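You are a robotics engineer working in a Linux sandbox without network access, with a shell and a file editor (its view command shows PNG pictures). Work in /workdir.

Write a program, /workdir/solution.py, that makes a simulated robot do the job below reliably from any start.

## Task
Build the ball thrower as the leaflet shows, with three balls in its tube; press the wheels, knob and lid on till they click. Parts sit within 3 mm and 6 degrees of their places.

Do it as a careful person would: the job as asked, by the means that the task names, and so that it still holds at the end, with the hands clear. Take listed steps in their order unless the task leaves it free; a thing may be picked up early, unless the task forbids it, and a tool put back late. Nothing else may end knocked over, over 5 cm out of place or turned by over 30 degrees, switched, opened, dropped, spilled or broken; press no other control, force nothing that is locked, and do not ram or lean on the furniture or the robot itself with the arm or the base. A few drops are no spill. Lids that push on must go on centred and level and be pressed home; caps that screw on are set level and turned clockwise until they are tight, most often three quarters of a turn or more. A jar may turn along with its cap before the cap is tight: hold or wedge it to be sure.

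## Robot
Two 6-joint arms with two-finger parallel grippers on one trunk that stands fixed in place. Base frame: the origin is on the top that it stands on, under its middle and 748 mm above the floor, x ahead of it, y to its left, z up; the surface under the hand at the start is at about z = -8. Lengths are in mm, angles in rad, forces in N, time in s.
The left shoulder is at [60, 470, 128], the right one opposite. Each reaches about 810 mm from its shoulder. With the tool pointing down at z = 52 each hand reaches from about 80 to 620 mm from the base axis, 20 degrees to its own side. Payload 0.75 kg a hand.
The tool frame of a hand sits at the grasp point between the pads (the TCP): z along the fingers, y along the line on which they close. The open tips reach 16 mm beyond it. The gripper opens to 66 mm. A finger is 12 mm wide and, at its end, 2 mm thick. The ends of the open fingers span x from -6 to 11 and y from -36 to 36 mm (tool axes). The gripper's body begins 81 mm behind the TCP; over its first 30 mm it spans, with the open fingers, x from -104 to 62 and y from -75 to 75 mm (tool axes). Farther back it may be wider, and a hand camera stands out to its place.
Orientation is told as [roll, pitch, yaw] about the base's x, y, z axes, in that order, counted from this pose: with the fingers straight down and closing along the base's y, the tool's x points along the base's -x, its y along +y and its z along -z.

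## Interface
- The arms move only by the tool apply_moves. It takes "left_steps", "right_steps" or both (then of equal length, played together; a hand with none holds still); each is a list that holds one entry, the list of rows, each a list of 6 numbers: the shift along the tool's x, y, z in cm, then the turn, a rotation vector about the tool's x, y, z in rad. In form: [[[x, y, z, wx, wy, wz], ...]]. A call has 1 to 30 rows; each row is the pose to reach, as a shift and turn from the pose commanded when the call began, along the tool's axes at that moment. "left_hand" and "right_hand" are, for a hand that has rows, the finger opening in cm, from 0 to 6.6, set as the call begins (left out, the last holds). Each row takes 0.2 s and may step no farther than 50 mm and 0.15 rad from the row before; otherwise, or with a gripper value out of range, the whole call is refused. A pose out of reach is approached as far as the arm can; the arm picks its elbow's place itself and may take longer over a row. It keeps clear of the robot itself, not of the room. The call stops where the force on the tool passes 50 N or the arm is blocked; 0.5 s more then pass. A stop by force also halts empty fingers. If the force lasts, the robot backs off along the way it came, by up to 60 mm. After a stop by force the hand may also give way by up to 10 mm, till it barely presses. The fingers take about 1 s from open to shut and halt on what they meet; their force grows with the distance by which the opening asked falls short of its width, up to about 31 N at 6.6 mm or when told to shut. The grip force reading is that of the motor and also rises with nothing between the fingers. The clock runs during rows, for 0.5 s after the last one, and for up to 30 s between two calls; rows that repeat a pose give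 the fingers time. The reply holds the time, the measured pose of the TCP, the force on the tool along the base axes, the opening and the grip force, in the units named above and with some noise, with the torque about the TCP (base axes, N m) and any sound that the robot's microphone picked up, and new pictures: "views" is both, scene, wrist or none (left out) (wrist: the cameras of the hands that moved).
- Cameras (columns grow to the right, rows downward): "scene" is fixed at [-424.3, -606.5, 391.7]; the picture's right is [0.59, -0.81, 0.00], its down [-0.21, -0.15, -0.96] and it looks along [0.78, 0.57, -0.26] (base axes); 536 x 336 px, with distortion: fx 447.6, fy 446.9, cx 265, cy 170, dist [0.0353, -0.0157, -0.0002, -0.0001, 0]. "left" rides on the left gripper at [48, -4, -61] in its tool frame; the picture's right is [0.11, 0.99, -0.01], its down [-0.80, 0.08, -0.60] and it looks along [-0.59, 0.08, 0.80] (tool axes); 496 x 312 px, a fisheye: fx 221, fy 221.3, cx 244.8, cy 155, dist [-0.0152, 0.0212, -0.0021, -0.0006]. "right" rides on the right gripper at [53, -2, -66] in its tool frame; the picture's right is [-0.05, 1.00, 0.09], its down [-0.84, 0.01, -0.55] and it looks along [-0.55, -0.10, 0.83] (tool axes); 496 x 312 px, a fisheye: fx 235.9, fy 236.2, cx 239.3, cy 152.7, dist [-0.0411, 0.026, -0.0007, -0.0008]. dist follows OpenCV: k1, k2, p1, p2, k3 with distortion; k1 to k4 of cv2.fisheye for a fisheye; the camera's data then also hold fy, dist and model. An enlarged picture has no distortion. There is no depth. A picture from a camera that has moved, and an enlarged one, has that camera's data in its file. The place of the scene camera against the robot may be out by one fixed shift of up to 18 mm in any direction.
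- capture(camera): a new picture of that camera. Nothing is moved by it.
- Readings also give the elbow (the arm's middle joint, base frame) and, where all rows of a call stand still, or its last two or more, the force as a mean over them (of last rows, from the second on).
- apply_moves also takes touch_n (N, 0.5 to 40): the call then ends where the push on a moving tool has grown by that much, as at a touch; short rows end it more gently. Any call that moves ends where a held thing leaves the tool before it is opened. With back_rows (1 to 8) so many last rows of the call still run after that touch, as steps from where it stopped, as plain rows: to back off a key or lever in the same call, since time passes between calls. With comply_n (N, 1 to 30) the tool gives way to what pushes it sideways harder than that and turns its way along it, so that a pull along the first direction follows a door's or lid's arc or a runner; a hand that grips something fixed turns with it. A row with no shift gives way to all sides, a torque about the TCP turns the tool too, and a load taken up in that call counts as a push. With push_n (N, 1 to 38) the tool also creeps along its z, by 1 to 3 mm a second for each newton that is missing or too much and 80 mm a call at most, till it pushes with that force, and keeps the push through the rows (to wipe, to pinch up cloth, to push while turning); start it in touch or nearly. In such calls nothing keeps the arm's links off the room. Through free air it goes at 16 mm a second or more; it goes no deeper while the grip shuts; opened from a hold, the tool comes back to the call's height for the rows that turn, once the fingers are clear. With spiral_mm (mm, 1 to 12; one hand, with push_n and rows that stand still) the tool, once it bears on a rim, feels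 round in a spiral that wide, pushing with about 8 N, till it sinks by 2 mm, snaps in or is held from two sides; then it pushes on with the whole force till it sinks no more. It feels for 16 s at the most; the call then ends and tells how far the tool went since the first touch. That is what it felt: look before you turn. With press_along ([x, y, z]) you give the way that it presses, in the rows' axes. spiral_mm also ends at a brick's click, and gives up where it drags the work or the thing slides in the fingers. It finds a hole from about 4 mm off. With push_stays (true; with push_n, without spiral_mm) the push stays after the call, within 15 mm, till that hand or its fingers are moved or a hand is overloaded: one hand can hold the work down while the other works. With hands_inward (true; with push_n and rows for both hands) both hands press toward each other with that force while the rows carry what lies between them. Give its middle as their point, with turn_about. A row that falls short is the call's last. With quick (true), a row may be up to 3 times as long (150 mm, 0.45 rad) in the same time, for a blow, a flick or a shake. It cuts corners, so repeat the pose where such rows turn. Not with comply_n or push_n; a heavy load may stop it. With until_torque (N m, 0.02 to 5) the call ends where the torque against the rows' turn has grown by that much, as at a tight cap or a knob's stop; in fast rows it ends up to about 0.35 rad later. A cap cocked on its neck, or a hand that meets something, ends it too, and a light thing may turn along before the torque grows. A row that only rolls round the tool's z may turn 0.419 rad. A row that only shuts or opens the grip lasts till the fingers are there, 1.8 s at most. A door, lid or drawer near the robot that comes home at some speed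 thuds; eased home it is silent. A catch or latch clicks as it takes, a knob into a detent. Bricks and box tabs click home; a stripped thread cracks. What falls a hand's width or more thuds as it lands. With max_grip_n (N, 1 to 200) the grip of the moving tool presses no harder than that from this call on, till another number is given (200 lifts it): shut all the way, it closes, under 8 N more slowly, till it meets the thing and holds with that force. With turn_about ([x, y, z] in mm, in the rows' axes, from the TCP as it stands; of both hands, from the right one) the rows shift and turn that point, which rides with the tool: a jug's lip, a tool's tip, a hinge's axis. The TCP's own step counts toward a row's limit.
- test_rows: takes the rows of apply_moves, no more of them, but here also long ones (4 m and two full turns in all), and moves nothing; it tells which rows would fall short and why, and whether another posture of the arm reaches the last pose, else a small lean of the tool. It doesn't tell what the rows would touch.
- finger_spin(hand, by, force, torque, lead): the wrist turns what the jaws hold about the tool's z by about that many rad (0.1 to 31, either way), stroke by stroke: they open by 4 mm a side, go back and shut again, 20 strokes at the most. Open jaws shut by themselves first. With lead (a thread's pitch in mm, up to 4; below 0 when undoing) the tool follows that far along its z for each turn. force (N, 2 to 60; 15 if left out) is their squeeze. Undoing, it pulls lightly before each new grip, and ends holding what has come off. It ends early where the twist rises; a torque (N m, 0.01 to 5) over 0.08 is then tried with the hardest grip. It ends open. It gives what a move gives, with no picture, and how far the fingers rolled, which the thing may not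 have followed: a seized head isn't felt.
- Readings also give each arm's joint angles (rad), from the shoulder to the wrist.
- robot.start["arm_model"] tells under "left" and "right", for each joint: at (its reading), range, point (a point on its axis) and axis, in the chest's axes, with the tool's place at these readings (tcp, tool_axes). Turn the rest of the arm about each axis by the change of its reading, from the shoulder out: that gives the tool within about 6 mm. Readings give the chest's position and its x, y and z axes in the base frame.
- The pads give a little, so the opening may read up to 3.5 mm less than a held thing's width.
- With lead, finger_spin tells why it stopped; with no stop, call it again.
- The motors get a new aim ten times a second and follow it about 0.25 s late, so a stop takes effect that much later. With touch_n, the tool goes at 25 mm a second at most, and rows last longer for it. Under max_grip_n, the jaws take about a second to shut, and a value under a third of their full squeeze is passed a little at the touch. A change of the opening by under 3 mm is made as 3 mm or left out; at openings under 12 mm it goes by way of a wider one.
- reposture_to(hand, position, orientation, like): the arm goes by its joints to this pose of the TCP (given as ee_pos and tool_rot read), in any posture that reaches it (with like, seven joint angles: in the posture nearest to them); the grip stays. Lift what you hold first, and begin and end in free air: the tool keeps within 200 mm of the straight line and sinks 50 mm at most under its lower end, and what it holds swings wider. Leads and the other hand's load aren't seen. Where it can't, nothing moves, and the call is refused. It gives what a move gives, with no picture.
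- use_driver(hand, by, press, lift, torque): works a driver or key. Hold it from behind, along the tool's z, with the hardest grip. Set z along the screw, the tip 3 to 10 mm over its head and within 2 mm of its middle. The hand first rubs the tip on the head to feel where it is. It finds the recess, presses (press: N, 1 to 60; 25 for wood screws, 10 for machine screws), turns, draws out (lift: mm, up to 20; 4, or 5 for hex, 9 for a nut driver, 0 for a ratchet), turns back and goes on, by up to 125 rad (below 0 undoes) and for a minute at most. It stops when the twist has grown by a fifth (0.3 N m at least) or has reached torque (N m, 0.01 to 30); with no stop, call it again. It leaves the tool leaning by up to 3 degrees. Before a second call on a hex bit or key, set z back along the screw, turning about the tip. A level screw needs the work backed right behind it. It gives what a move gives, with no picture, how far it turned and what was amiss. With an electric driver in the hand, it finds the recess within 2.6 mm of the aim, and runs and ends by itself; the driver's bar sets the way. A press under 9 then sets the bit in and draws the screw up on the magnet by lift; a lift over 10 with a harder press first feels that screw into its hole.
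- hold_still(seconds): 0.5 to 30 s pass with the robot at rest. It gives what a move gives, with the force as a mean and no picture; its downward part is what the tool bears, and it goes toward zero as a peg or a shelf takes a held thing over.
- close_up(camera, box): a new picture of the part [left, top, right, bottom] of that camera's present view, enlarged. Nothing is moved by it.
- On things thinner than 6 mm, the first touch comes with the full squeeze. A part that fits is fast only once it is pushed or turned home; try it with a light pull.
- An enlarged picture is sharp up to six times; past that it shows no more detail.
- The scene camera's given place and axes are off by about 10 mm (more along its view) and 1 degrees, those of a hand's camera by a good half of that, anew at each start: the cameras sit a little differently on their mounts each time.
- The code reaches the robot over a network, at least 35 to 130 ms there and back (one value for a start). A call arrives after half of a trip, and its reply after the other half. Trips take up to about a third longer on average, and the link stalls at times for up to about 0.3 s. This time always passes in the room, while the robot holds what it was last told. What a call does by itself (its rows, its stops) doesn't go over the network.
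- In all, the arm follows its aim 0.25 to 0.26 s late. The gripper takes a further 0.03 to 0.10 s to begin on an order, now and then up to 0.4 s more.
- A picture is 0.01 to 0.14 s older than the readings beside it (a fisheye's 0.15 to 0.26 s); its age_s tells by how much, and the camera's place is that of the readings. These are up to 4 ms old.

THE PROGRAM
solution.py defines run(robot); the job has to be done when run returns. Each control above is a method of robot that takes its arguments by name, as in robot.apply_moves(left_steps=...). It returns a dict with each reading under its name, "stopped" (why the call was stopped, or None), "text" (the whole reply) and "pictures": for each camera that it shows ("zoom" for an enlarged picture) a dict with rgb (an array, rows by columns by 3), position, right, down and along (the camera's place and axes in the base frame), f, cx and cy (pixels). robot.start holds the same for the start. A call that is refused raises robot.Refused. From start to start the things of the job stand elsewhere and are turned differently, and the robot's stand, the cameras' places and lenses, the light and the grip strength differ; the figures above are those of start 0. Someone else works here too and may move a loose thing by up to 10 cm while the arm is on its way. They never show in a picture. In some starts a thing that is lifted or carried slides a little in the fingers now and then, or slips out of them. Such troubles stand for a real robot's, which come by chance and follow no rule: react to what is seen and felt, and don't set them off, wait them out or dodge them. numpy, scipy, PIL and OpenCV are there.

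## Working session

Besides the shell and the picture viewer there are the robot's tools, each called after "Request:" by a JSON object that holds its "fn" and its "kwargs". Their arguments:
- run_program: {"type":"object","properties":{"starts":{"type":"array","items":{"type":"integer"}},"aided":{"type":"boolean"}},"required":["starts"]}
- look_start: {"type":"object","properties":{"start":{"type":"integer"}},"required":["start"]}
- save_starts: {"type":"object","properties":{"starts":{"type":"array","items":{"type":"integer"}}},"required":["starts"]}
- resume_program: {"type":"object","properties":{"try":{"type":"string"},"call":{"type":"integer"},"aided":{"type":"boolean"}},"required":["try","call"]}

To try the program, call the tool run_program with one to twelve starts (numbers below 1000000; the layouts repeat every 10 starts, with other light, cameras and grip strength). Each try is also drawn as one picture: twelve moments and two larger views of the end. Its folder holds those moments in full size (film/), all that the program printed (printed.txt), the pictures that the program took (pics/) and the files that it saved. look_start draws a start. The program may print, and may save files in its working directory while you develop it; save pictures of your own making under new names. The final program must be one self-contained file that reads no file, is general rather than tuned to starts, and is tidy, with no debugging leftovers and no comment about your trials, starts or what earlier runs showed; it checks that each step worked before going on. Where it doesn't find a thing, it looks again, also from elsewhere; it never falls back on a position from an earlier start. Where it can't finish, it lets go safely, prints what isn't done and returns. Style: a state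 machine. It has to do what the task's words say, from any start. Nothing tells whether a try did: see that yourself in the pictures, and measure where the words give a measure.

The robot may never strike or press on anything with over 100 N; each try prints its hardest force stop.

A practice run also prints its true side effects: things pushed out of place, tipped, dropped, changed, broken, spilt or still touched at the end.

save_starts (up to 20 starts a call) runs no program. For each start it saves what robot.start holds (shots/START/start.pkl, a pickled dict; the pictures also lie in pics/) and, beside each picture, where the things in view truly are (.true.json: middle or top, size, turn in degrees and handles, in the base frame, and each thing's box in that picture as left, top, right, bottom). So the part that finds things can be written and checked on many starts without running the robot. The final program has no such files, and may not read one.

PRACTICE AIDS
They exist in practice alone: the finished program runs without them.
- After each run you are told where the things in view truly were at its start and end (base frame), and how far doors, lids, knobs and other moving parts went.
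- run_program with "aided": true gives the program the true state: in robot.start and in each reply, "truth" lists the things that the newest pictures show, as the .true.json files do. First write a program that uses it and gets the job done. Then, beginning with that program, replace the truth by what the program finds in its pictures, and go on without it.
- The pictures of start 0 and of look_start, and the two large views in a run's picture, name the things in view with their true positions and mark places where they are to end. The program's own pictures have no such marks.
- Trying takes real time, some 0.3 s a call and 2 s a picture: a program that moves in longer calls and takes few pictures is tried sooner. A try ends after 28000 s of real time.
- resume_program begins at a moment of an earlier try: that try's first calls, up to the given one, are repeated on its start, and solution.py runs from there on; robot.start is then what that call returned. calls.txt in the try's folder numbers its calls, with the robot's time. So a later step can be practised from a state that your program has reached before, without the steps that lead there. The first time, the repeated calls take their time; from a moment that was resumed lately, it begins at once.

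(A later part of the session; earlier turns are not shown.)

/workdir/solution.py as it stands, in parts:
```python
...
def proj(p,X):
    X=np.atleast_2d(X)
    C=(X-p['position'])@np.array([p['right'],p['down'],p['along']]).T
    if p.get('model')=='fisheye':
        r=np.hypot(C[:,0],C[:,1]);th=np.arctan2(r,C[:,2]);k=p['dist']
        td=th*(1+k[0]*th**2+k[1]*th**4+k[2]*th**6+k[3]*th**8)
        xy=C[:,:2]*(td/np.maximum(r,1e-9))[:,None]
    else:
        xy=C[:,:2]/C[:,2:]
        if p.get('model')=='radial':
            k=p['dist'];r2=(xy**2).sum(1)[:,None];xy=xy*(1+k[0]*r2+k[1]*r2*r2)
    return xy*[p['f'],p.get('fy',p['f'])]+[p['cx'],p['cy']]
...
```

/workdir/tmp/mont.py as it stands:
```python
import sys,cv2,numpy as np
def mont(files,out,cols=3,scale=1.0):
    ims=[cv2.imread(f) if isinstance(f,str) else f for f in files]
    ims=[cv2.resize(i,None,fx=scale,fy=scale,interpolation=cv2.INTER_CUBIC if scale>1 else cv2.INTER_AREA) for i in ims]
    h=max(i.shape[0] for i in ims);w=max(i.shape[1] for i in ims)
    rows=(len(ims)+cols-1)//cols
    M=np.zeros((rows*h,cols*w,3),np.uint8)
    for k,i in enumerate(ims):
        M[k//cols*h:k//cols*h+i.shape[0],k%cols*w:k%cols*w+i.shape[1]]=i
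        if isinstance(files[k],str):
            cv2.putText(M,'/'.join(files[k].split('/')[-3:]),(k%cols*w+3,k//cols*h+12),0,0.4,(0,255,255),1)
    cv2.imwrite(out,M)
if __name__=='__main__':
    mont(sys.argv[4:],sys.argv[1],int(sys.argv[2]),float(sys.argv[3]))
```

View /workdir/tmp/m.png

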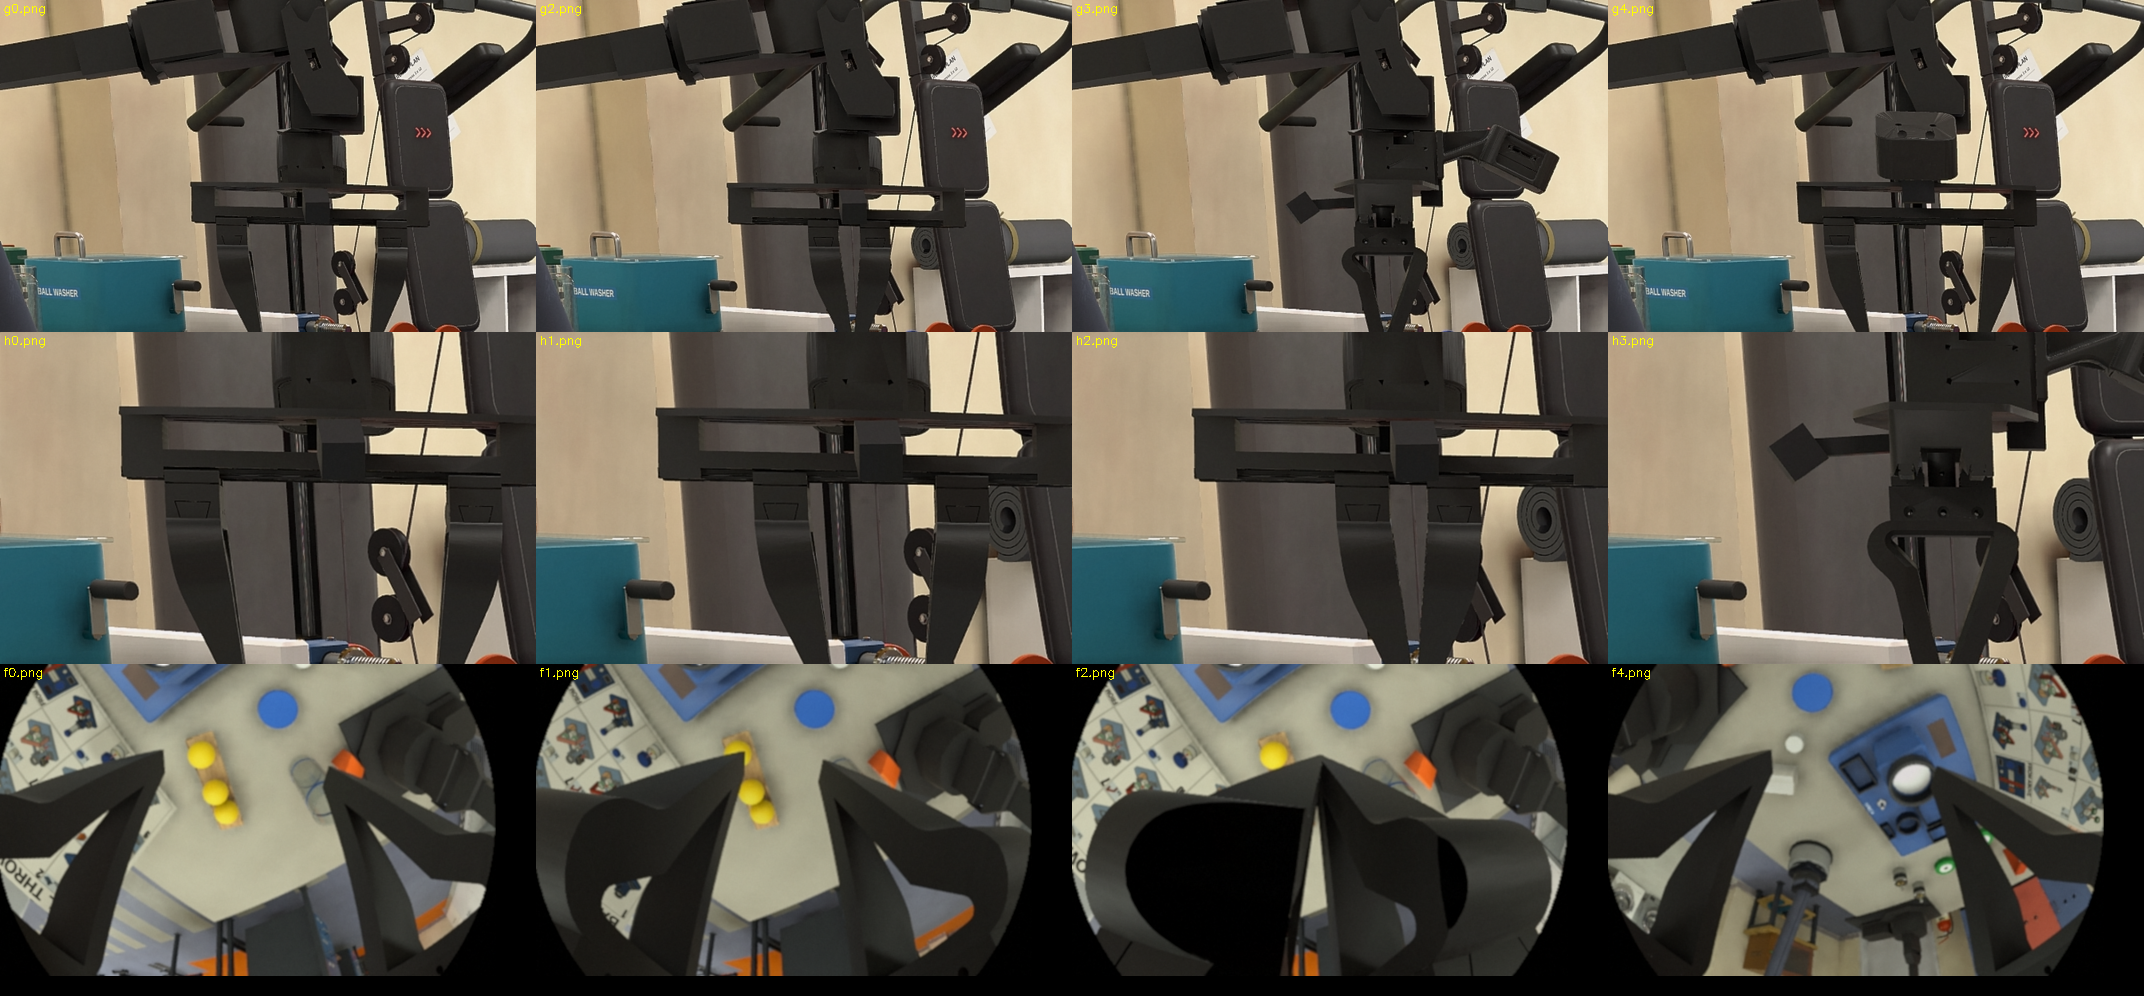

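```bash
cd /workdir/runs/005_start0; python3 ../../tmp/mont.py ../../tmp/m.png 4 1 zleft0[0246].png zright0[0246].png; cd /workdir; cat > tmp/kin.py <<'E'
import numpy as np
from scipy.spatial.transform import Rotation as Ro
R0=np.diag([-1,1,-1.])
def rot(rpy): return Ro.from_euler('xyz',rpy).as_matrix()@R0
J=[0,1,3,4,5,6]
class Kin:
    def __init__(s,m):
        s.at=np.array(m['at'])[J];s.P=np.array(m['point'])[J]+[0,0,128];s.A=np.array(m['axis'])[J];s.A/=np.linalg.norm(s.A,axis=1)[:,None]
        s.p=np.array(m['tcp'])+[0,0,128];s.R=Ro.from_matrix(np.array(m['tool_axes']).T).as_matrix()
    def fk(s,q):
        R=np.eye(3);t=np.zeros(3);ax=[];pt=[]
        for j in range(6):
            ax.append(R@s.A[j]);pt.append(R@s.P[j]+t)
            r=Ro.from_rotvec(s.A[j]*(q[j]-s.at[j])).as_matrix()
            t=t+R@(s.P[j]-r@s.P[j]);R=R@r
        p=R@s.p+t;ax=np.array(ax);pt=np.array(pt)
        return p,R@s.R,np.r_[np.cross(ax,p-pt).T,ax.T]
    def ik(s,p,R,q):
        q=np.array(q,float)
        for i in range(20):
            a,B,Jm=s.fk(q);e=np.r_[p-a,Ro.from_matrix(R@B.T).as_rotvec()]
            q+=np.clip(np.linalg.solve(Jm,e),-.2,.2)
        return q
E
python3 -c "
import sys,pickle;sys.path.insert(0,'tmp')
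from kin import *
np.set_printoptions(precision=1,suppress=True,linewidth=200)
LOG,MOV,st=pickle.load(open('runs/005_start0/log.pkl','rb'))
K={h:Kin(st['arm_model'][h]) for h in ['left','right']}
prev={h:K[h].at for h in K}
for h,p,R,r in MOV[:26]+MOV[46:60]:
    q=np.array(r[h+'_joint angles'])[J];qc=K[h].ik(p,R,q);qm=K[h].ik(np.array(r[h+'_ee_pos']),rot(r[h+'_tool_rot']),q)
    print(h[0],np.sign(qc-prev[h]).astype(int),(qm-qc)*1000,(qm-q)*1000,r[h+'_force']);prev[h]=qc
"
```

```text
l [ 1  1 -1 -1  1  1] [ -4.9  24.7 -48.1  22.5  26.1 -55.7] [ -0.4  24.7 -48.1   1.3  26.1   1.5] [-0.6, 0.9, 0.2]
l [-1 -1  1  1 -1  1] [  -4.7  -29.5  200.5    3.4 -157.1  -13.2] [0.1 0.6 0.6 1.2 0.4 0.1] [2.8, -2.1, 0.9]
l [-1 -1  1  1 -1 -1] [  -5.   -30.   202.1    2.4 -160.2   -7.6] [-0.1  0.1  0.2  0.2 -0.7  0.7] [2.5, -1.3, 1.4]
l [ 0 -1 -1 -1  1  0] [  -5.5  -30.2  203.     5.4 -161.    -7.6] [-0.6 -0.2 -0.9  1.3  0.5  0.6] [2.5, -1.7, 0.2]
l [ 1  1 -1 -1  1 -1] [  -5.2  -33.9  205.7    2.3 -164.9    1.2] [-0.1  0.2  0.8  0.3  0.4  0.5] [2.0, -2.8, 1.2]
l [ 1 -1  1 -1 -1 -1] [  -5.7  -35.3  206.3    5.4 -164.1   -1. ] [-0.7  0.6  1.6 -0.5  0.3 -0.7] [1.3, -0.7, 1.8]
l [-1  1 -1  1  1  1] [  -5.1  -36.   206.4    4.5 -162.3  -13.5] [-0.1  0.1  1.4  0.1 -0.2 -0.1] [0.5, -1.0, 0.2]
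l [ 1  1  1  1 -1  1] [  -4.2  -15.2  156.2    4.8 -150.    -6.5] [-0.1 -0.4  1.2  0.4  1.3 -0.1] [0.2, 0.3, 0.9]
l [ 1 -1  1  1 -1 -1] [   1.9   20.8  118.    -1.8 -146.7    1.7] [-0.5 -1.9  2.1 -0.3 -2.9 -0.3] [0.3, 0.9, 0.7]
l [-1 -1  1  1  1 -1] [  -5.3   11.9  160.4    3.1 -144.9  -67.5] [-0.4  0.6 -0.5  2.5 -0.9 -1.1] [0.9, 0.8, -1.8]
l [ 1  1 -1 -1  1  1] [   0.2  -59.8  244.    -5.7 -181.8  -19.8] [ 0.1 -0.7 -0.4  0.2 -0.5  0.2] [-1.5, 3.3, -2.3]
l [-1 -1  1 -1 -1 -1] [  -1.4    1.4  165.3    3.2 -154.5   -0.1] [ 0.4  0.4  0.2 -0.2  1.8  0.9] [2.1, -2.2, 2.1]
l [ 1  1 -1 -1  1  1] [   1.1  -36.9  205.1   -2.7 -169.2    6.9] [-0.7  1.4  1.   0.1  0.3  1.9] [-1.4, 3.1, -1.0]
l [-1 -1  1  1 -1 -1] [  -2.3  -13.8  173.1   -0.6 -156.2  -22.9] [ 1.5 -1.2  1.3 -1.7  0.5  1.8] [1.3, -3.1, 0.8]
l [-1  1 -1  1  1  1] [   0.6  -44.8  226.7  -11.9 -176.1  -48.5] [-0.7  0.4  0.8 -0.1  0.3 -0.1] [-2.6, 1.6, -1.7]
l [ 1 -1  1 -1 -1  1] [   1.1    2.3  159.7  -10.1 -150.6   25.4] [ 0.8 -0.2  0.4 -0.3  1.1  1.1] [1.0, -2.5, 0.8]
l [-1 -1  1  1 -1 -1] [   3.8   30.3  132.4   -9.9 -153.9   17.8] [ 0.8  1.1  0.3  1.2  1.3 -0.5] [1.3, -3.1, 0.3]
l [-1  1 -1  1  1 -1] [  -0.4  -11.8  169.5   -6.5 -149.9  -55. ] [-0.1 -0.3 -1.1 -1.  -1.8  0. ] [-1.9, 1.8, -0.9]
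l [-1  1 -1 -1  1 -1] [  -0.8  -44.6  223.8   -9.6 -172.3  -31. ] [ 0.5  0.1  0.2 -0.2  1.9  0.7] [-2.5, 2.6, -0.9]
l [ 1 -1  1 -1 -1  1] [  -1.3  -23.2  207.7   -1.1 -167.2   -1.1] [ 1.1  0.4 -0.4 -1.7  0.3  1.3] [2.4, -3.1, 1.4]
l [-1  1 -1  1  1  1] [   1.9  -37.7  202.1  -19.6 -160.7  -49.5] [ 0.   0.5 -1.7  0.1  1.3  0.7] [2.3, -1.1, 1.7]
l [ 1 -1 -1 -1  1 -1] [  -2.3  -41.8  243.8  -20.6 -180.3  -48.6] [-0.4 -0.4  1.6  0.  -0.3  2.1] [-0.2, -0.9, -1.2]
l [-1 -1  1 -1 -1 -1] [   0.8   17.9  139.9   -4.3 -142.4    2.9] [ 0.8  0.1  0.1 -0.3  0.2  0.6] [1.9, -3.4, 0.4]
l [ 1  1 -1  1  1  1] [  -3.9    1.5  147.3   -8.9 -146.4  -41.2] [-0.2  0.6 -1.5 -0.7 -0.5  0.5] [-2.1, 2.4, -1.0]
l [ 1  1 -1 -1  1 -1] [  -0.9 -118.5  362.2  -24.6 -242.7  -51.3] [ 0.3  0.   0.8  2.2 -1.6  0.7] [-2.9, 3.7, -1.4]
l [ 1 -1  1 -1 -1  1] [   0.6  -26.3  208.    -5.4 -167.7  -16.2] [ 0.3 -0.7  0.1  0.1  0.2  1. ] [2.0, -4.1, 1.6]
r [ 1  1 -1  1  1  1] [ 4.  -1.4  8.4 -8.9  3.8 -0.9] [ 1.  -0.5  0.3  0.6  1.2  0.3] [-1.8, -1.8, -1.5]
r [-1  1 -1  1  1 -1] [  7.1   7.5  -5.8 -16.5   7.9   8.1] [ 0.5 -1.3  1.2  0.3  0.4 -0.8] [-3.2, -4.5, -3.0]
r [ 1 -1  1 -1 -1  1] [  6.8   0.5  15.4 -11.2  -5.9  -1.9] [ 0.4  0.1  0.4 -0.3 -0.7  0. ] [-2.2, -4.6, -1.3]
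r [-1 -1  1  1 -1 -1] [  8.7  24.9  -2.  -19.8   5.    9.6] [-0.1  0.1  0.6  1.9 -0.7  0.7] [0.7, 4.0, 1.1]
r [-1  1 -1  1  1 -1] [  9.3  -1.5   8.9 -13.7   2.4   6.2] [-1.3  0.1 -1.   0.2  1.1 -0.5] [-2.6, -1.6, -2.1]
r [ 1  1 -1  1  1  1] [  9.2   1.4   7.9 -19.3   1.4   2.6] [ 0.5  1.3 -3.  -0.1  2.9  0.4] [-3.0, -3.0, -3.1]
r [ 1  1  1 -1 -1  1] [  6.5   2.6  -1.4 -14.6   4.5   2.4] [-0.3  0.5 -0.9 -0.8 -0.3  0.4] [0.1, 0.6, 1.1]
r [-1  1 -1  1  1 -1] [  5.2  -1.   14.7 -13.   -3.8   4.7] [ 0.2 -2.3  5.  -0.3 -3.4  0.4] [-2.1, -5.5, -3.0]
r [ 1 -1 -1  1  1  1] [  3.1  26.7   2.5 -16.2  -5.2  -1.5] [-0.4  0.4 -1.4  0.3  1.9 -0.5] [2.5, 5.7, 3.1]
r [-1  1 -1  1 -1 -1] [  3.9   4.1   5.  -14.8   4.6   6.3] [-0.2  0.3  1.6  0.2 -1.7 -0.2] [-1.2, -2.6, -0.9]
r [ 1 -1  1  1  1  1] [  6.   34.7 -11.2 -18.    1.6   3.7] [ 0.5 -0.  -0.1  0.8  0.1  1.5] [3.0, 3.7, 0.5]
r [ 1 -1 -1 -1 -1  1] [  7.8   3.   12.3 -12.   -2.6   3.1] [-0.7  0.5 -0.6 -0.1  0.8  1.2] [-1.4, -5.1, -2.4]
r [ 1  1 -1 -1  1  1] [ 7.2  2.8 15.5 -7.  -5.3 -0.5] [ 0.9  0.7 -0.8  1.2  0.2  0.6] [-1.0, -5.8, -1.8]
r [-1 -1  1  1 -1  1] [  4.3  16.    0.4 -16.7   2.6  -3.7] [-0.6  2.5 -2.6 -1.1  1.1  0.9] [-1.0, -2.1, -2.1]
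```

View /workdir/tmp/m.png

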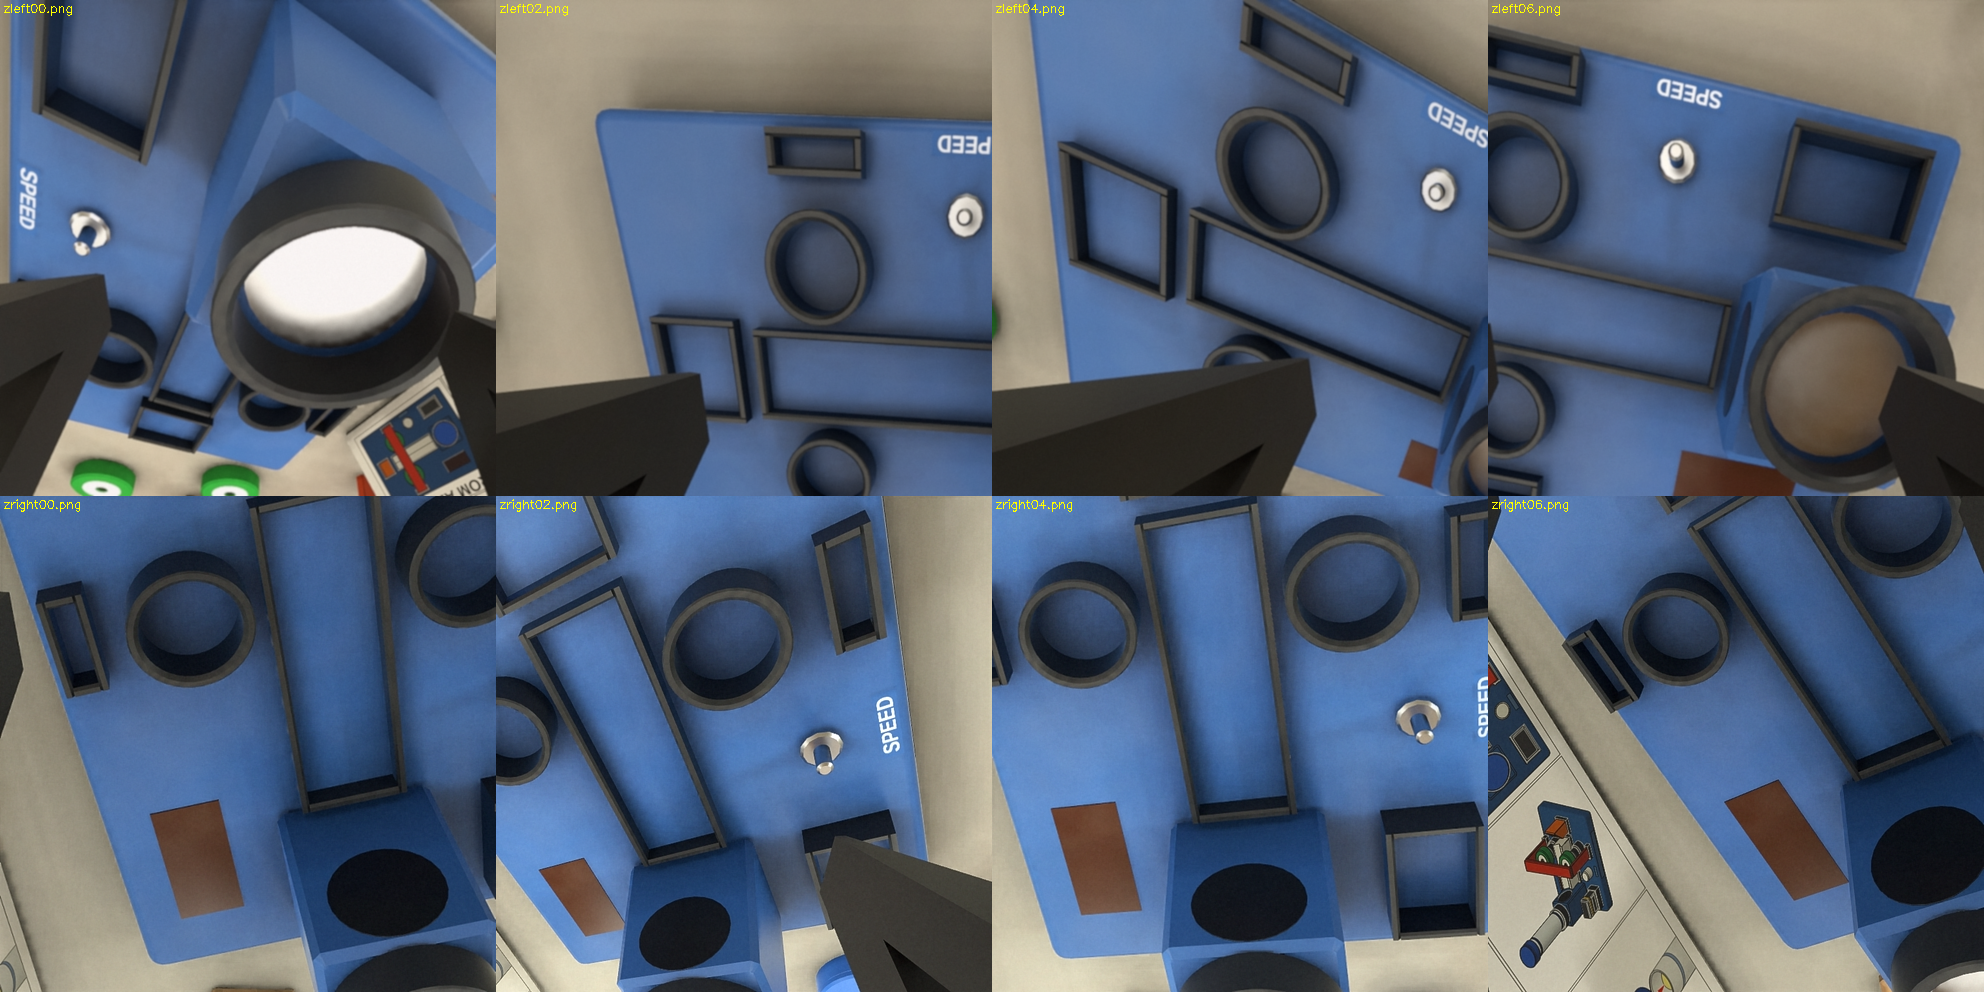

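```bash
cd /workdir; mkdir -p src
python3 -c "
import cv2,numpy as np
H=cv2.getPerspectiveTransform(np.float32([(1575,1092),(1929,1133),(1907,1412),(1546,1361)]),np.float32([(-135,100),(135,100),(135,-100),(-135,-100)]))
for n,p in dict(tower=[(1622,1233),(1586,1187),(1658,1280)],bat=[(1577,1302),(1645,1357)],knob=[(1701,1338)],g=[(1778,1125),(1826,1150),(1756,1384),(1805,1370)],ch=[(1672,1211),(1832,1288)],r=[(1850,1231),(1897,1301)],l=[(1611,1122),(1685,1169)],w=[(1796,1191),(1785,1322)]).items():
    print(n,cv2.perspectiveTransform(np.float32([p]),H)[0].astype(float).round(1).tolist())
"
cat > src/a_geom.py <<'E'
"""Builds the ball thrower of the leaflet with two arms, guided by the hand cameras."""
import itertools

import cv2
import numpy as np
from scipy.optimize import least_squares
from scipy.spatial import ConvexHull

# ---------------------------------------------------------------- poses (4 x 4, mm and rad)

UP = np.array([0.0, 0.0, 1.0])


def turn(vector):
    return cv2.Rodrigues(np.asarray(vector, float))[0]


def turn_vector(rotation):
    axis = 0.5 * (rotation - rotation.T)[[2, 0, 1], [1, 2, 0]]
    if np.trace(rotation) > 2.9999:
        return axis
    return cv2.Rodrigues(np.ascontiguousarray(rotation))[0].ravel()


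def pose(position=(0, 0, 0), vector=(0, 0, 0)):
    result = np.eye(4)
    result[:3, :3] = turn(vector)
    result[:3, 3] = position
    return result


def flat_pose(x, y, z, yaw=0.0):
    return pose((x, y, z), (0, 0, yaw))


def inverse(frame):
    result = np.eye(4)
    result[:3, :3] = frame[:3, :3].T
    result[:3, 3] = -frame[:3, :3].T @ frame[:3, 3]
    return result


def apply(frame, points):
    return np.asarray(points, float) @ frame[:3, :3].T + frame[:3, 3]


def nudged(frame, step):
    """The frame shifted by step[:3] and turned about its own origin by step[3:], in its parent's axes."""
    result = np.eye(4)
    result[:3, :3] = turn(step[3:]) @ frame[:3, :3]
    result[:3, 3] = frame[:3, 3] + step[:3]
    return result


def gap(goal, frame):
    """The step that nudges the frame onto the goal."""
    return np.r_[goal[:3, 3] - frame[:3, 3], turn_vector(goal[:3, :3] @ frame[:3, :3].T)]


def shifted(frame, shift):
    return nudged(frame, np.r_[shift, 0, 0, 0])


def raised(frame, height):
    return shifted(frame, UP * height)


def yaw_of(frame):
    return np.arctan2(frame[1, 0] - frame[0, 1], frame[0, 0] + frame[1, 1])


def tilt_of(frame):
    return np.arccos(np.clip(frame[2, 2], -1, 1))


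def wrap(angle, period=2 * np.pi):
    return (angle + period / 2) % period - period / 2


def norm(vectors):
    return np.linalg.norm(vectors, axis=-1)


def unit(vectors):
    return vectors / np.maximum(norm(vectors)[..., None], 1e-9)


# ---------------------------------------------------------------- solids

COLOURS = {
    "table": (150, 146, 135), "blue": (55, 100, 165), "black": (38, 38, 40), "white": (215, 212, 205),
    "green": (35, 135, 50), "red": (205, 55, 35), "orange": (225, 95, 35), "yellow": (235, 195, 30),
    "brown": (95, 58, 45), "steel": (140, 138, 135), "brass": (150, 120, 45), "finger": (30, 30, 28),
    "glass": (135, 135, 128), "wood": (185, 140, 90), "paper": (185, 180, 168), "mirror": (150, 135, 120),
}
PAINT = {name: index for index, name in enumerate(COLOURS)}
PALETTE = np.array(list(COLOURS.values()), float)
FAR = 1e5


class Hull:
    """A convex solid, given by its corners."""

    def __init__(self, corners, paint):
        self.corners = np.array(corners, float)
        self.paint = PAINT[paint]
        facets = ConvexHull(self.corners).equations
        same = np.abs(facets[:, None] - facets[None]).max(2) < 1e-5
        self.planes = facets[np.unique(same.argmax(1))]
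        on = np.abs(self.corners @ self.planes[:, :3].T + self.planes[:, 3]) < 1e-4
        self.lines = np.argwhere(np.triu(on.astype(int) @ on.T, 1) >= 2)

    def cast(self, eye, rays):
        slope = self.planes[:, :3] @ rays.T
        slope[slope == 0] = 1e-12
        reach = -(self.planes[:, :3] @ eye + self.planes[:, 3])[:, None] / slope
        enter = np.where(slope < 0, reach, -FAR)
        face, depth = enter.argmax(0), enter.max(0)
        hit = (depth < np.where(slope > 0, reach, FAR).min(0)) & (depth > 0)
        return np.where(hit, depth, FAR), np.full(len(rays), self.paint), self.planes[face, :3]

    def edges(self, eye, spacing):
        start, end = self.corners[self.lines[:, 0]], self.corners[self.lines[:, 1]]
        counts = np.floor(norm(end - start) / spacing + 0.3).astype(int)
        line = np.repeat(np.arange(len(counts)), counts)
        share = (np.arange(len(line)) - (np.cumsum(counts) - counts)[line] + 0.5) / counts[line]
        return start[line] + (end - start)[line] * share[:, None], unit(end - start)[line]

    def distance(self, points):
        return (points @ self.planes[:, :3].T + self.planes[:, 3]).max(-1)


class Lathe:
    """A solid of revolution about an upright axis; the profile runs (radius, height, paint of the next band)."""

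    def __init__(self, profile, x=0.0, y=0.0):
        self.origin = np.array([x, y, 0.0])
        self.rings = np.array([point[:2] for point in profile], float)
        self.paints = [PAINT[point[2]] for point in profile[:-1]]

    def cast(self, eye, rays):
        eye = eye - self.origin
        depth, paint = np.full(len(rays), FAR), np.zeros(len(rays), int)
        lean = np.zeros((len(rays), 2))
        down = np.where(rays[:, 2] == 0, 1e-12, rays[:, 2])
        flat, mixed, off = (rays[:, :2] ** 2).sum(1), rays[:, :2] @ eye[:2], eye[:2] @ eye[:2]
        for (r0, z0), (r1, z1), band in zip(self.rings, self.rings[1:], self.paints):
            if band == PAINT["glass"]:
                continue
            if z0 == z1:
                reach = (z0 - eye[2]) / down
                square = off + reach * (2 * mixed + reach * flat)
                found = [(reach, (square - r0 ** 2) * (square - r1 ** 2) <= 0)]
            else:
                flare = (r1 - r0) / (z1 - z0)
                radius = r0 + flare * (eye[2] - z0)
                a, b = flat - (flare * down) ** 2 + 1e-12, mixed - radius * flare * down
                square = b * b - a * (off - radius ** 2)
                found = []
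                for sign in (-1, 1):
                    reach = (-b + sign * np.sqrt(np.abs(square))) / a
                    height = eye[2] + reach * down
                    found.append((reach, (square > 0) & ((height - z0) * (height - z1) <= 0)))
            for reach, valid in found:
                nearer = valid & (reach > 0) & (reach < depth)
                depth[nearer], paint[nearer], lean[nearer] = reach[nearer], band, (z1 - z0, r0 - r1)
        outward = unit(eye[:2] + rays[:, :2] * depth[:, None])
        return depth, paint, unit(np.c_[outward * lean[:, :1], lean[:, 1]])

    def edges(self, eye, spacing):
        eye = eye - self.origin
        points, ways = [], []
        for radius, height in self.rings[self.rings[:, 0] > 0]:
            count = max(16, int(2 * np.pi * radius / spacing))
            angle = np.arange(count) * 2 * np.pi / count
            points.append(np.c_[radius * np.cos(angle), radius * np.sin(angle), np.full(count, height)])
            ways.append(np.c_[-np.sin(angle), np.cos(angle), np.zeros(count)])
        for (r0, z0), (r1, z1) in zip(self.rings, self.rings[1:]):
            count = int((z1 - z0) / spacing + 0.3)
            if r0 == r1 and count > 0 and norm(eye[:2]) > r0:
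                for sign in (-1, 1):
                    angle = np.arctan2(eye[1], eye[0]) + sign * np.arccos(r0 / norm(eye[:2]))
                    heights = z0 + (z1 - z0) * (np.arange(count) + 0.5) / count
                    points.append(np.outer(heights, UP) + (r0 * np.cos(angle), r0 * np.sin(angle), 0))
                    ways.append(np.tile(UP, (count, 1)))
        return np.vstack(points) + self.origin, np.vstack(ways)

    def distance(self, points):
        local = points - self.origin
        radius, height = norm(local[..., :2]), local[..., 2]
        return np.min([np.maximum(radius - max(r0, r1), np.maximum(z0 - height, height - z1))
                       for (r0, z0), (r1, z1) in zip(self.rings, self.rings[1:]) if z1 > z0], axis=0)


class Sphere:
    """A ball that rests on the origin."""

    def __init__(self, radius, paint):
        self.radius, self.middle, self.paint = radius, UP * radius, PAINT[paint]

    def cast(self, eye, rays):
        along = rays @ (self.middle - eye)
        square = along ** 2 - norm(self.middle - eye) ** 2 + self.radius ** 2
        depth = np.where((square > 0) & (along > 0), along - np.sqrt(np.abs(square)), FAR)
        return depth, np.full(len(rays), self.paint), unit(eye + rays * depth[:, None] - self.middle)

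    def edges(self, eye, spacing):
        axis, share = unit(eye - self.middle), min(self.radius / norm(eye - self.middle), 0.99)
        first = unit(np.cross(axis, (0.6, 0.8, 0.01)))
        angle = np.arange(0, 2 * np.pi, spacing / self.radius)[:, None]
        outward = first * np.cos(angle) + np.cross(axis, first) * np.sin(angle)
        rim = self.middle + self.radius * (axis * share + outward * np.sqrt(1 - share ** 2))
        return rim, np.cross(axis, outward)

    def distance(self, points):
        return norm(points - self.middle) - self.radius


def box(x, y, length, width, bottom, top, paint, bevel=0.0):
    half = np.array([length, width, top - bottom]) / 2
    insets = half - bevel * (1 - np.eye(3)) if bevel else [half]
    signs = itertools.product((-1, 1), repeat=3)
    return Hull([np.multiply(sign, inset) + (x, y, (top + bottom) / 2) for sign in signs for inset in insets], paint)


def fence(x, y, length, width, bottom, top, wall):
    """Four black walls round an opening of the given length and width."""
    return ([box(x + side * (length + wall) / 2, y, wall, width, bottom, top, "black") for side in (-1, 1)]
            + [box(x, y + side * (width + wall) / 2, length + 2 * wall, wall, bottom, top, "black") for side in (-1, 1)])


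def collar(x, y, radius, bottom, top, wall):
    return Lathe([(radius + wall, bottom, "black"), (radius + wall, top, "black"), (radius, top, "black"),
                  (radius, bottom)], x, y)


class Body:
    """Solids at a pose and scale."""

    def __init__(self, solids, frame=None, scale=1.0, creases=False):
        self.solids, self.frame, self.scale, self.creases = solids, frame, scale, creases

    def local(self, points):
        return apply(inverse(self.frame), points) / self.scale

    def world(self, points):
        return apply(self.frame, np.asarray(points, float) * self.scale)

    def distance(self, points):
        local = self.local(points)
        return np.min([solid.distance(local) for solid in self.solids], axis=0) * self.scale


def cast(bodies, eye, rays):
    """Depth, paint, surface normal and body number of what each unit ray meets first."""
    depth, paint = np.full(len(rays), FAR / 2), np.zeros(len(rays), int)
    normal, owner = np.tile(UP, (len(rays), 1)), np.full(len(rays), -1)
    for number, body in enumerate(bodies):
        local_eye, local_rays = body.local(eye), rays @ body.frame[:3, :3]
        for solid in body.solids:
            reach, paints, normals = solid.cast(local_eye, local_rays)
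            nearer = reach * body.scale < depth
            depth[nearer], paint[nearer], owner[nearer] = reach[nearer] * body.scale, paints[nearer], number
            normal[nearer] = normals[nearer] @ body.frame[:3, :3].T
    return depth, paint, normal, owner


E
cat > src/b_vision.py <<'E'
# ---------------------------------------------------------------- pictures and edge fitting

class View:
    """A picture with its lens and the pose of its camera."""

    def __init__(self, picture, frame=None):
        self.rgb = np.asarray(picture["rgb"], np.float32)
        self.smooth = cv2.GaussianBlur(self.rgb, (0, 0), 0.7)
        self.focal = np.array([picture["f"], picture.get("fy", picture["f"])], float)
        self.centre = np.array([picture["cx"], picture["cy"]], float) + PIXEL_ORIGIN
        self.fisheye = np.asarray(picture["dist"], float) if picture.get("model") == "fisheye" else None
        self.size = np.array(self.rgb.shape[1::-1])
        self.told = np.eye(4)
        left, _, right = np.linalg.svd(np.array([picture["right"], picture["down"], picture["along"]], float).T)
        self.told[:3, :3], self.told[:3, 3] = left @ right, picture["position"]
        self.frame = self.told if frame is None else frame

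    @property
    def eye(self):
        return self.frame[:3, 3]

    def bent(self, angle):
        return angle * (1 + sum(k * angle ** (2 * n + 2) for n, k in enumerate(self.fisheye)))

    def project(self, points):
        local = apply(inverse(self.frame), points)
        if self.fisheye is None:
            return local[..., :2] / np.maximum(local[..., 2:], 1e-3) * self.focal + self.centre
        angle = np.minimum(np.arctan2(norm(local[..., :2]), local[..., 2]), 1.6)
        return unit(local[..., :2]) * self.bent(angle)[..., None] * self.focal + self.centre

    def rays(self, pixels):
        flat = (np.asarray(pixels, float) - self.centre) / self.focal
        if self.fisheye is None:
            angle = np.arctan(norm(flat))
        else:
            angle = norm(flat)
            for _ in range(6):
                angle = angle - (self.bent(angle) - norm(flat))
        local = np.concatenate([unit(flat) * np.sin(angle)[..., None], np.cos(angle)[..., None]], -1)
        return local @ self.frame[:3, :3].T

    def shows(self, pixels, margin=3.0):
        inside = ((pixels > margin) & (pixels < self.size - 1 - margin)).all(-1)
        if self.fisheye is None:
            return inside
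        return inside & (norm(pixels - self.centre) < 0.485 * self.size[0] - margin)

    def colours(self, pixels):
        grid = np.atleast_3d(pixels[None] if pixels.ndim == 2 else pixels).astype(np.float32)
        found = cv2.remap(self.smooth, grid, None, cv2.INTER_LINEAR, borderMode=cv2.BORDER_REPLICATE)
        return found.reshape(pixels.shape[:-1] + (3,))


PIXEL_ORIGIN = 0.0


class Outline:
    """Points on the edges of a body that a view should show, with the change of colour expected across each."""

    def __init__(self, view, body, others=(), density=5.0):
        self.view = view
        eye = view.eye
        spacing = density * max(norm(eye - body.frame[:3, 3]), 60) / view.focal[0] / body.scale
        edges = [solid.edges(body.local(eye), spacing) for solid in body.solids]
        local, ways = (np.vstack(column) for column in zip(*edges))
        points = body.world(local)
        pixels = view.project(points)
        index = np.flatnonzero(view.shows(pixels))
        points, pixels, ways = points[index], pixels[index], ways[index] @ body.frame[:3, :3].T
        aside = np.cross(ways, unit(points - eye))
        end_on = norm(aside) < 0.2
        aside = unit(aside) * 0.1
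        rays = unit(np.r_[points + aside, points - aside] - eye)
        depth, paint, normal, owner = (np.array(np.split(found, 2)) for found in cast([body, *others], eye, rays))
        seen = (depth.min(0) > norm(points - eye) - 1.5) & (owner == 0).any(0) & ~end_on
        seen &= np.abs(depth - norm(points - eye)).min(0) < 1.5
        change = PALETTE[paint[0]] - PALETTE[paint[1]]
        faint = norm(change) < 40
        crease = ((normal[0] * normal[1]).sum(1) < 0.8) | (np.abs(depth[0] - depth[1]) > 4)
        shaded = ((paint == PAINT["white"]) & (normal[..., 2] < 0.5)).any(0) & (paint == PAINT["table"]).any(0)
        seen &= ~faint | (crease & body.creases)
        along = unit(view.project(points + ways * 0.1) - pixels)
        across = along[:, ::-1] * (1, -1)
        across *= np.sign(((view.project(points + aside) - pixels) * across).sum(1))[:, None]
        self.index, self.local, self.across = index[seen], local[index[seen]], across[seen]
        self.change, self.either = unit(change[seen]), (faint | shaded)[seen]
        self.paint = paint[:, seen]

    def search(self, pixels, span):
        """Shift across each point to the picture's edge, and that edge's strength."""
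        if not len(pixels):
            return np.zeros(0), np.zeros(0)
        steps = np.arange(-span - 2, span + 3.0)
        line = pixels[:, None] + self.across[:, None] * steps[:, None]
        along = (self.across[:, ::-1] * (1, -1))[:, None]
        profile = sum(self.view.colours(line + along * side) for side in (-1.3, 0, 1.3)) / 3
        slope = (profile[:, 2:] - profile[:, :-2]) / 2
        response = np.where(self.either[:, None], norm(slope), np.einsum("nsc,nc->ns", slope, self.change))
        before, here, after = response[:, :-2], response[:, 1:-1], response[:, 2:]
        peaks = np.where((here >= before) & (here > after) & self.view.shows(line[:, 2:-2], 1.0), here, 0)
        best = (np.sqrt(np.maximum(peaks, 0)) / (1 + (steps[2:-2] / span) ** 2)).argmax(1)
        row = np.arange(len(pixels))
        a, b, c = before[row, best], here[row, best], after[row, best]
        shift = steps[2:-2][best] + np.clip(0.5 * (a - c) / np.minimum(a - 2 * b + c, -1e-6), -0.5, 0.5)
        return shift, np.maximum(peaks[row, best], 0)


def stiffness(shift, angle):
    """Information matrix of a pose that is known to these tolerances."""
    return np.diag(1 / np.r_[np.broadcast_to(shift, 3), np.broadcast_to(angle, 3)] ** 2)


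class Fit:
    """Moves a body so that its edges lie on those of the pictures, held to its first pose by a prior."""

    def __init__(self, views, body, prior, others=(), spans=(10, 5, 3, 2), density=5.0, anchor=None):
        anchor = body.frame if anchor is None else anchor
        self.information, self.share, self.count, self.scatter = np.zeros((6, 6)), 0.0, 0, 9.0
        for span in spans:
            outlines = [Outline(view, body, others, density) for view in views]
            if sum(len(outline.local) for outline in outlines) < 8:
                break
            for _ in range(2):
                self.improve(outlines, body, prior, anchor, span)
        self.frame = body.frame

    def improve(self, outlines, body, prior, anchor, span):
        rows, shifts, strengths = [], [], []
        for outline in outlines:
            points = body.world(outline.local)
            pixels = outline.view.project(points)
            moved = outline.view.project(points[:, None] + 0.01 * np.eye(3)) - pixels[:, None]
            slope = np.einsum("nkc,nc->nk", moved, outline.across) / 0.01
            rows.append(np.c_[slope, np.cross(points - body.frame[:3, 3], slope)])
            shift, strength = outline.search(pixels, span)
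            shifts.append(shift)
            strengths.append(strength)
        rows, shifts, strengths = np.vstack(rows), np.concatenate(shifts), np.concatenate(strengths)
        trust = np.clip((strengths - 1.0) / 6.0, 0, 1)
        crowding = 1 / (1 + len(rows) / 150)
        step, width = np.zeros(6), max(0.7, 0.35 * span)
        for tolerance in (2 * width, width, width, width):
            weight = trust * crowding / (1 + ((shifts - rows @ step) / tolerance) ** 2) ** 2 / (0.7 * width) ** 2
            self.information = rows.T @ (rows * weight[:, None])
            step = np.linalg.solve(self.information + prior, rows.T @ (weight * shifts) + prior @ gap(anchor, body.frame))
        body.frame = nudged(body.frame, step)
        miss = np.abs(shifts - rows @ step)
        good = (miss < 1.2) & (strengths > 2.0)
        self.share, self.count = good.mean(), int(good.sum())
        self.scatter = np.sqrt(np.mean(miss[good] ** 2)) if good.any() else 9.0


E
cat > tmp/dev.py <<'E'
import glob,sys,pickle,time,json,os
sys.path.insert(0,'/workdir/tmp')
from mont import mont
for _f in sorted(glob.glob('/workdir/src/[a-y]_*.py')): exec(compile(open(_f).read(),_f,'exec'))
np.set_printoptions(precision=2,suppress=True,linewidth=200)
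def draw(view,bodies,others=(),z=2,density=3,crop=None):
    im=cv2.resize(np.clip(view.rgb,0,255).astype(np.uint8)[:,:,::-1],None,fx=z,fy=z,interpolation=cv2.INTER_CUBIC)
    allp=[]
    for b in bodies:
        o=Outline(view,b,[x for x in list(bodies)+list(others) if x is not b],density)
        P=(view.project(b.world(o.local))+.5)*z-.5;allp.append(P)
        for p,e in zip(P,o.either):
            cv2.circle(im,(int(p[0]*16),int(p[1]*16)),12,(255,0,255) if e else (0,255,255),-1,cv2.LINE_AA,4)
    if crop and len(allp[0]):
        P=allp[0];c=(P.min(0)+P.max(0))/2;h=max((P.max(0)-P.min(0)).max()/2+10*z,40)
        im=cv2.resize(cv2.getRectSubPix(im,(int(2*h),int(2*h)),tuple(map(float,c))),(crop,crop),interpolation=cv2.INTER_AREA)
    return im
def tframe(t): return flat_pose(t['centre'][0],t['centre'][1],t['foot_top_z'][0],np.radians(t['yaw']))
E
cat > tmp/basefit.py <<'E'
from dev import *
P0=dict(deck=20,W=200,cr=7,bev=1.5,wall=3,chx=0,chl=122,chw=36,chh=28,rx=97,rl=34,rw=42,rh=28,gx=40,gy=87,gl=32,gw=10,gh=32,mx=40,my=47,mr=18,mh=35,mw=4,bx=-90,by=-70,bl=50,bw=30,bh=34,
 tx=-90,tw=62,th=106,tb=3,tr=25.5,twall=4,ttop=126,kx=-20,ky=-70,kr=8,kh=23,ktop=37,lx=-75,ly=68,ll=58,lw=28,hz=76,hr=21,ir=22)
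P0['chx']=6
def plate(P):
    pts=[]
    for sx in(-1,1):
        for sy in(-1,1):
            for a in (0,np.pi/4,np.pi/2):
                for z,r in((0,P['cr']),(P['deck']-P['bev'],P['cr']),(P['deck'],P['cr']-P['bev'])):
                    pts.append((sx*(135-P['cr']+r*np.cos(a)),sy*(P['W']/2-P['cr']+r*np.sin(a)),z))
    return Hull(pts,'blue')
def base(P):
    d=P['deck'];w=P['wall']
    S=[plate(P),box(P['tx'],0,P['tw'],P['tw'],d-5,P['th'],'blue',P['tb']),collar(P['tx'],0,P['tr'],P['th'],P['ttop'],P['twall']),box(P['lx'],P['ly'],P['ll'],P['lw'],d-1,d+.3,'brown')]
    S+=fence(P['chx'],0,P['chl'],P['chw'],d,P['chh'],w)+fence(P['rx'],0,P['rl'],P['rw'],d,P['rh'],w)+fence(P['bx'],P['by'],P['bl'],P['bw'],d,P['bh'],w)
    for s in(-1,1): S+=fence(P['gx'],s*P['gy'],P['gl'],P['gw'],d,P['gh'],w)+[collar(P['mx'],s*P['my'],P['mr'],d,P['mh'],P['mw'])]
    S+=[Lathe([(P['kr'],d,'steel'),(P['kr'],P['kh'],'steel'),(3,P['kh'],'steel'),(3,P['ktop'],'steel'),(0,P['ktop'])],P['kx'],P['ky'])]
    a=np.arange(20)*np.pi/10
    S+=[Hull([(P['tx']+P['tw']/2+e,P['hr']*np.cos(t),P['hz']+P['hr']*np.sin(t)) for t in a for e in(-1,.3)],'black')]
    S+=[Lathe([(P['ir'],P['th'],'mirror'),(P['ir'],P['th']+.3,'mirror'),(0,P['th']+.3)],P['tx'],0)]
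    return S
if __name__=='__main__':
    LOG,MOV,st=pickle.load(open('runs/005_start0/log.pkl','rb'))
    t=[t for t in st['truth'] if 'base' in t['name']][0]
    ims=[];S=base(P0);res={}
    for n,r,last in LOG:
        if n[:4] in('left','righ'):
            v=View(list(r['pictures'].values())[0]);b=Body(S,tframe(t),288/270);t0=time.time()
            f=Fit([v],b,stiffness(30,.1),spans=(30,20,12,8,5,3,2))
            res[n]=b.frame
            if int(n[-2:])%9==0:
                print(n,round(f.share,2),f.count,round(f.scatter,2),gap(b.frame,tframe(t))*[1,1,1,57,57,57],round(time.time()-t0,2))
                if len(ims)<6: ims.append(draw(v,[b])[:400])
    mont(ims,'tmp/m.png',2);pickle.dump(res,open('tmp/init.pkl','wb'))
E
python3 tmp/basefit.py
```

```text
tower [[-87.4, -0.1], [-118.6, 30.3], [-56.5, -30.7]]
bat [[-116.2, -54.5], [-60.5, -87.2]]
knob [[-20.1, -68.2]]
g [[22.6, 93.0], [60.1, 78.8], [23.8, -95.3], [58.8, -80.6]]
ch [[-51.1, 20.6], [73.3, -20.1]]
r [[83.0, 22.3], [121.4, -23.2]]
l [[-104.6, 80.7], [-44.4, 52.5]]
w [[40.5, 46.4], [41.0, -48.7]]
left00 0.51 194 0.56 [ 2.64  6.03 -3.22  0.14 -1.33 -0.72] 0.15
left09 0.56 323 0.48 [-4.53  5.19  0.42  1.85 -2.31 -0.31] 0.15
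left18 0.62 300 0.58 [ 0.25  5.62 -0.1   0.85 -2.5  -0.65] 0.14
left27 0.65 254 0.61 [ 9.55 15.85 -5.86  1.76 -2.12 -0.52] 0.12
right00 0.72 341 0.55 [-18.5   12.53  15.94   2.94   2.48   1.17] 0.13
right09 0.56 308 0.52 [-22.93  10.84  10.12   2.62   3.78   0.77] 0.14
right18 0.68 381 0.59 [-13.72  11.64  13.15   2.61   2.43   0.01] 0.15
right27 0.58 259 0.5 [-26.07  15.73  14.58   3.03   3.74   1.05] 0.13
```

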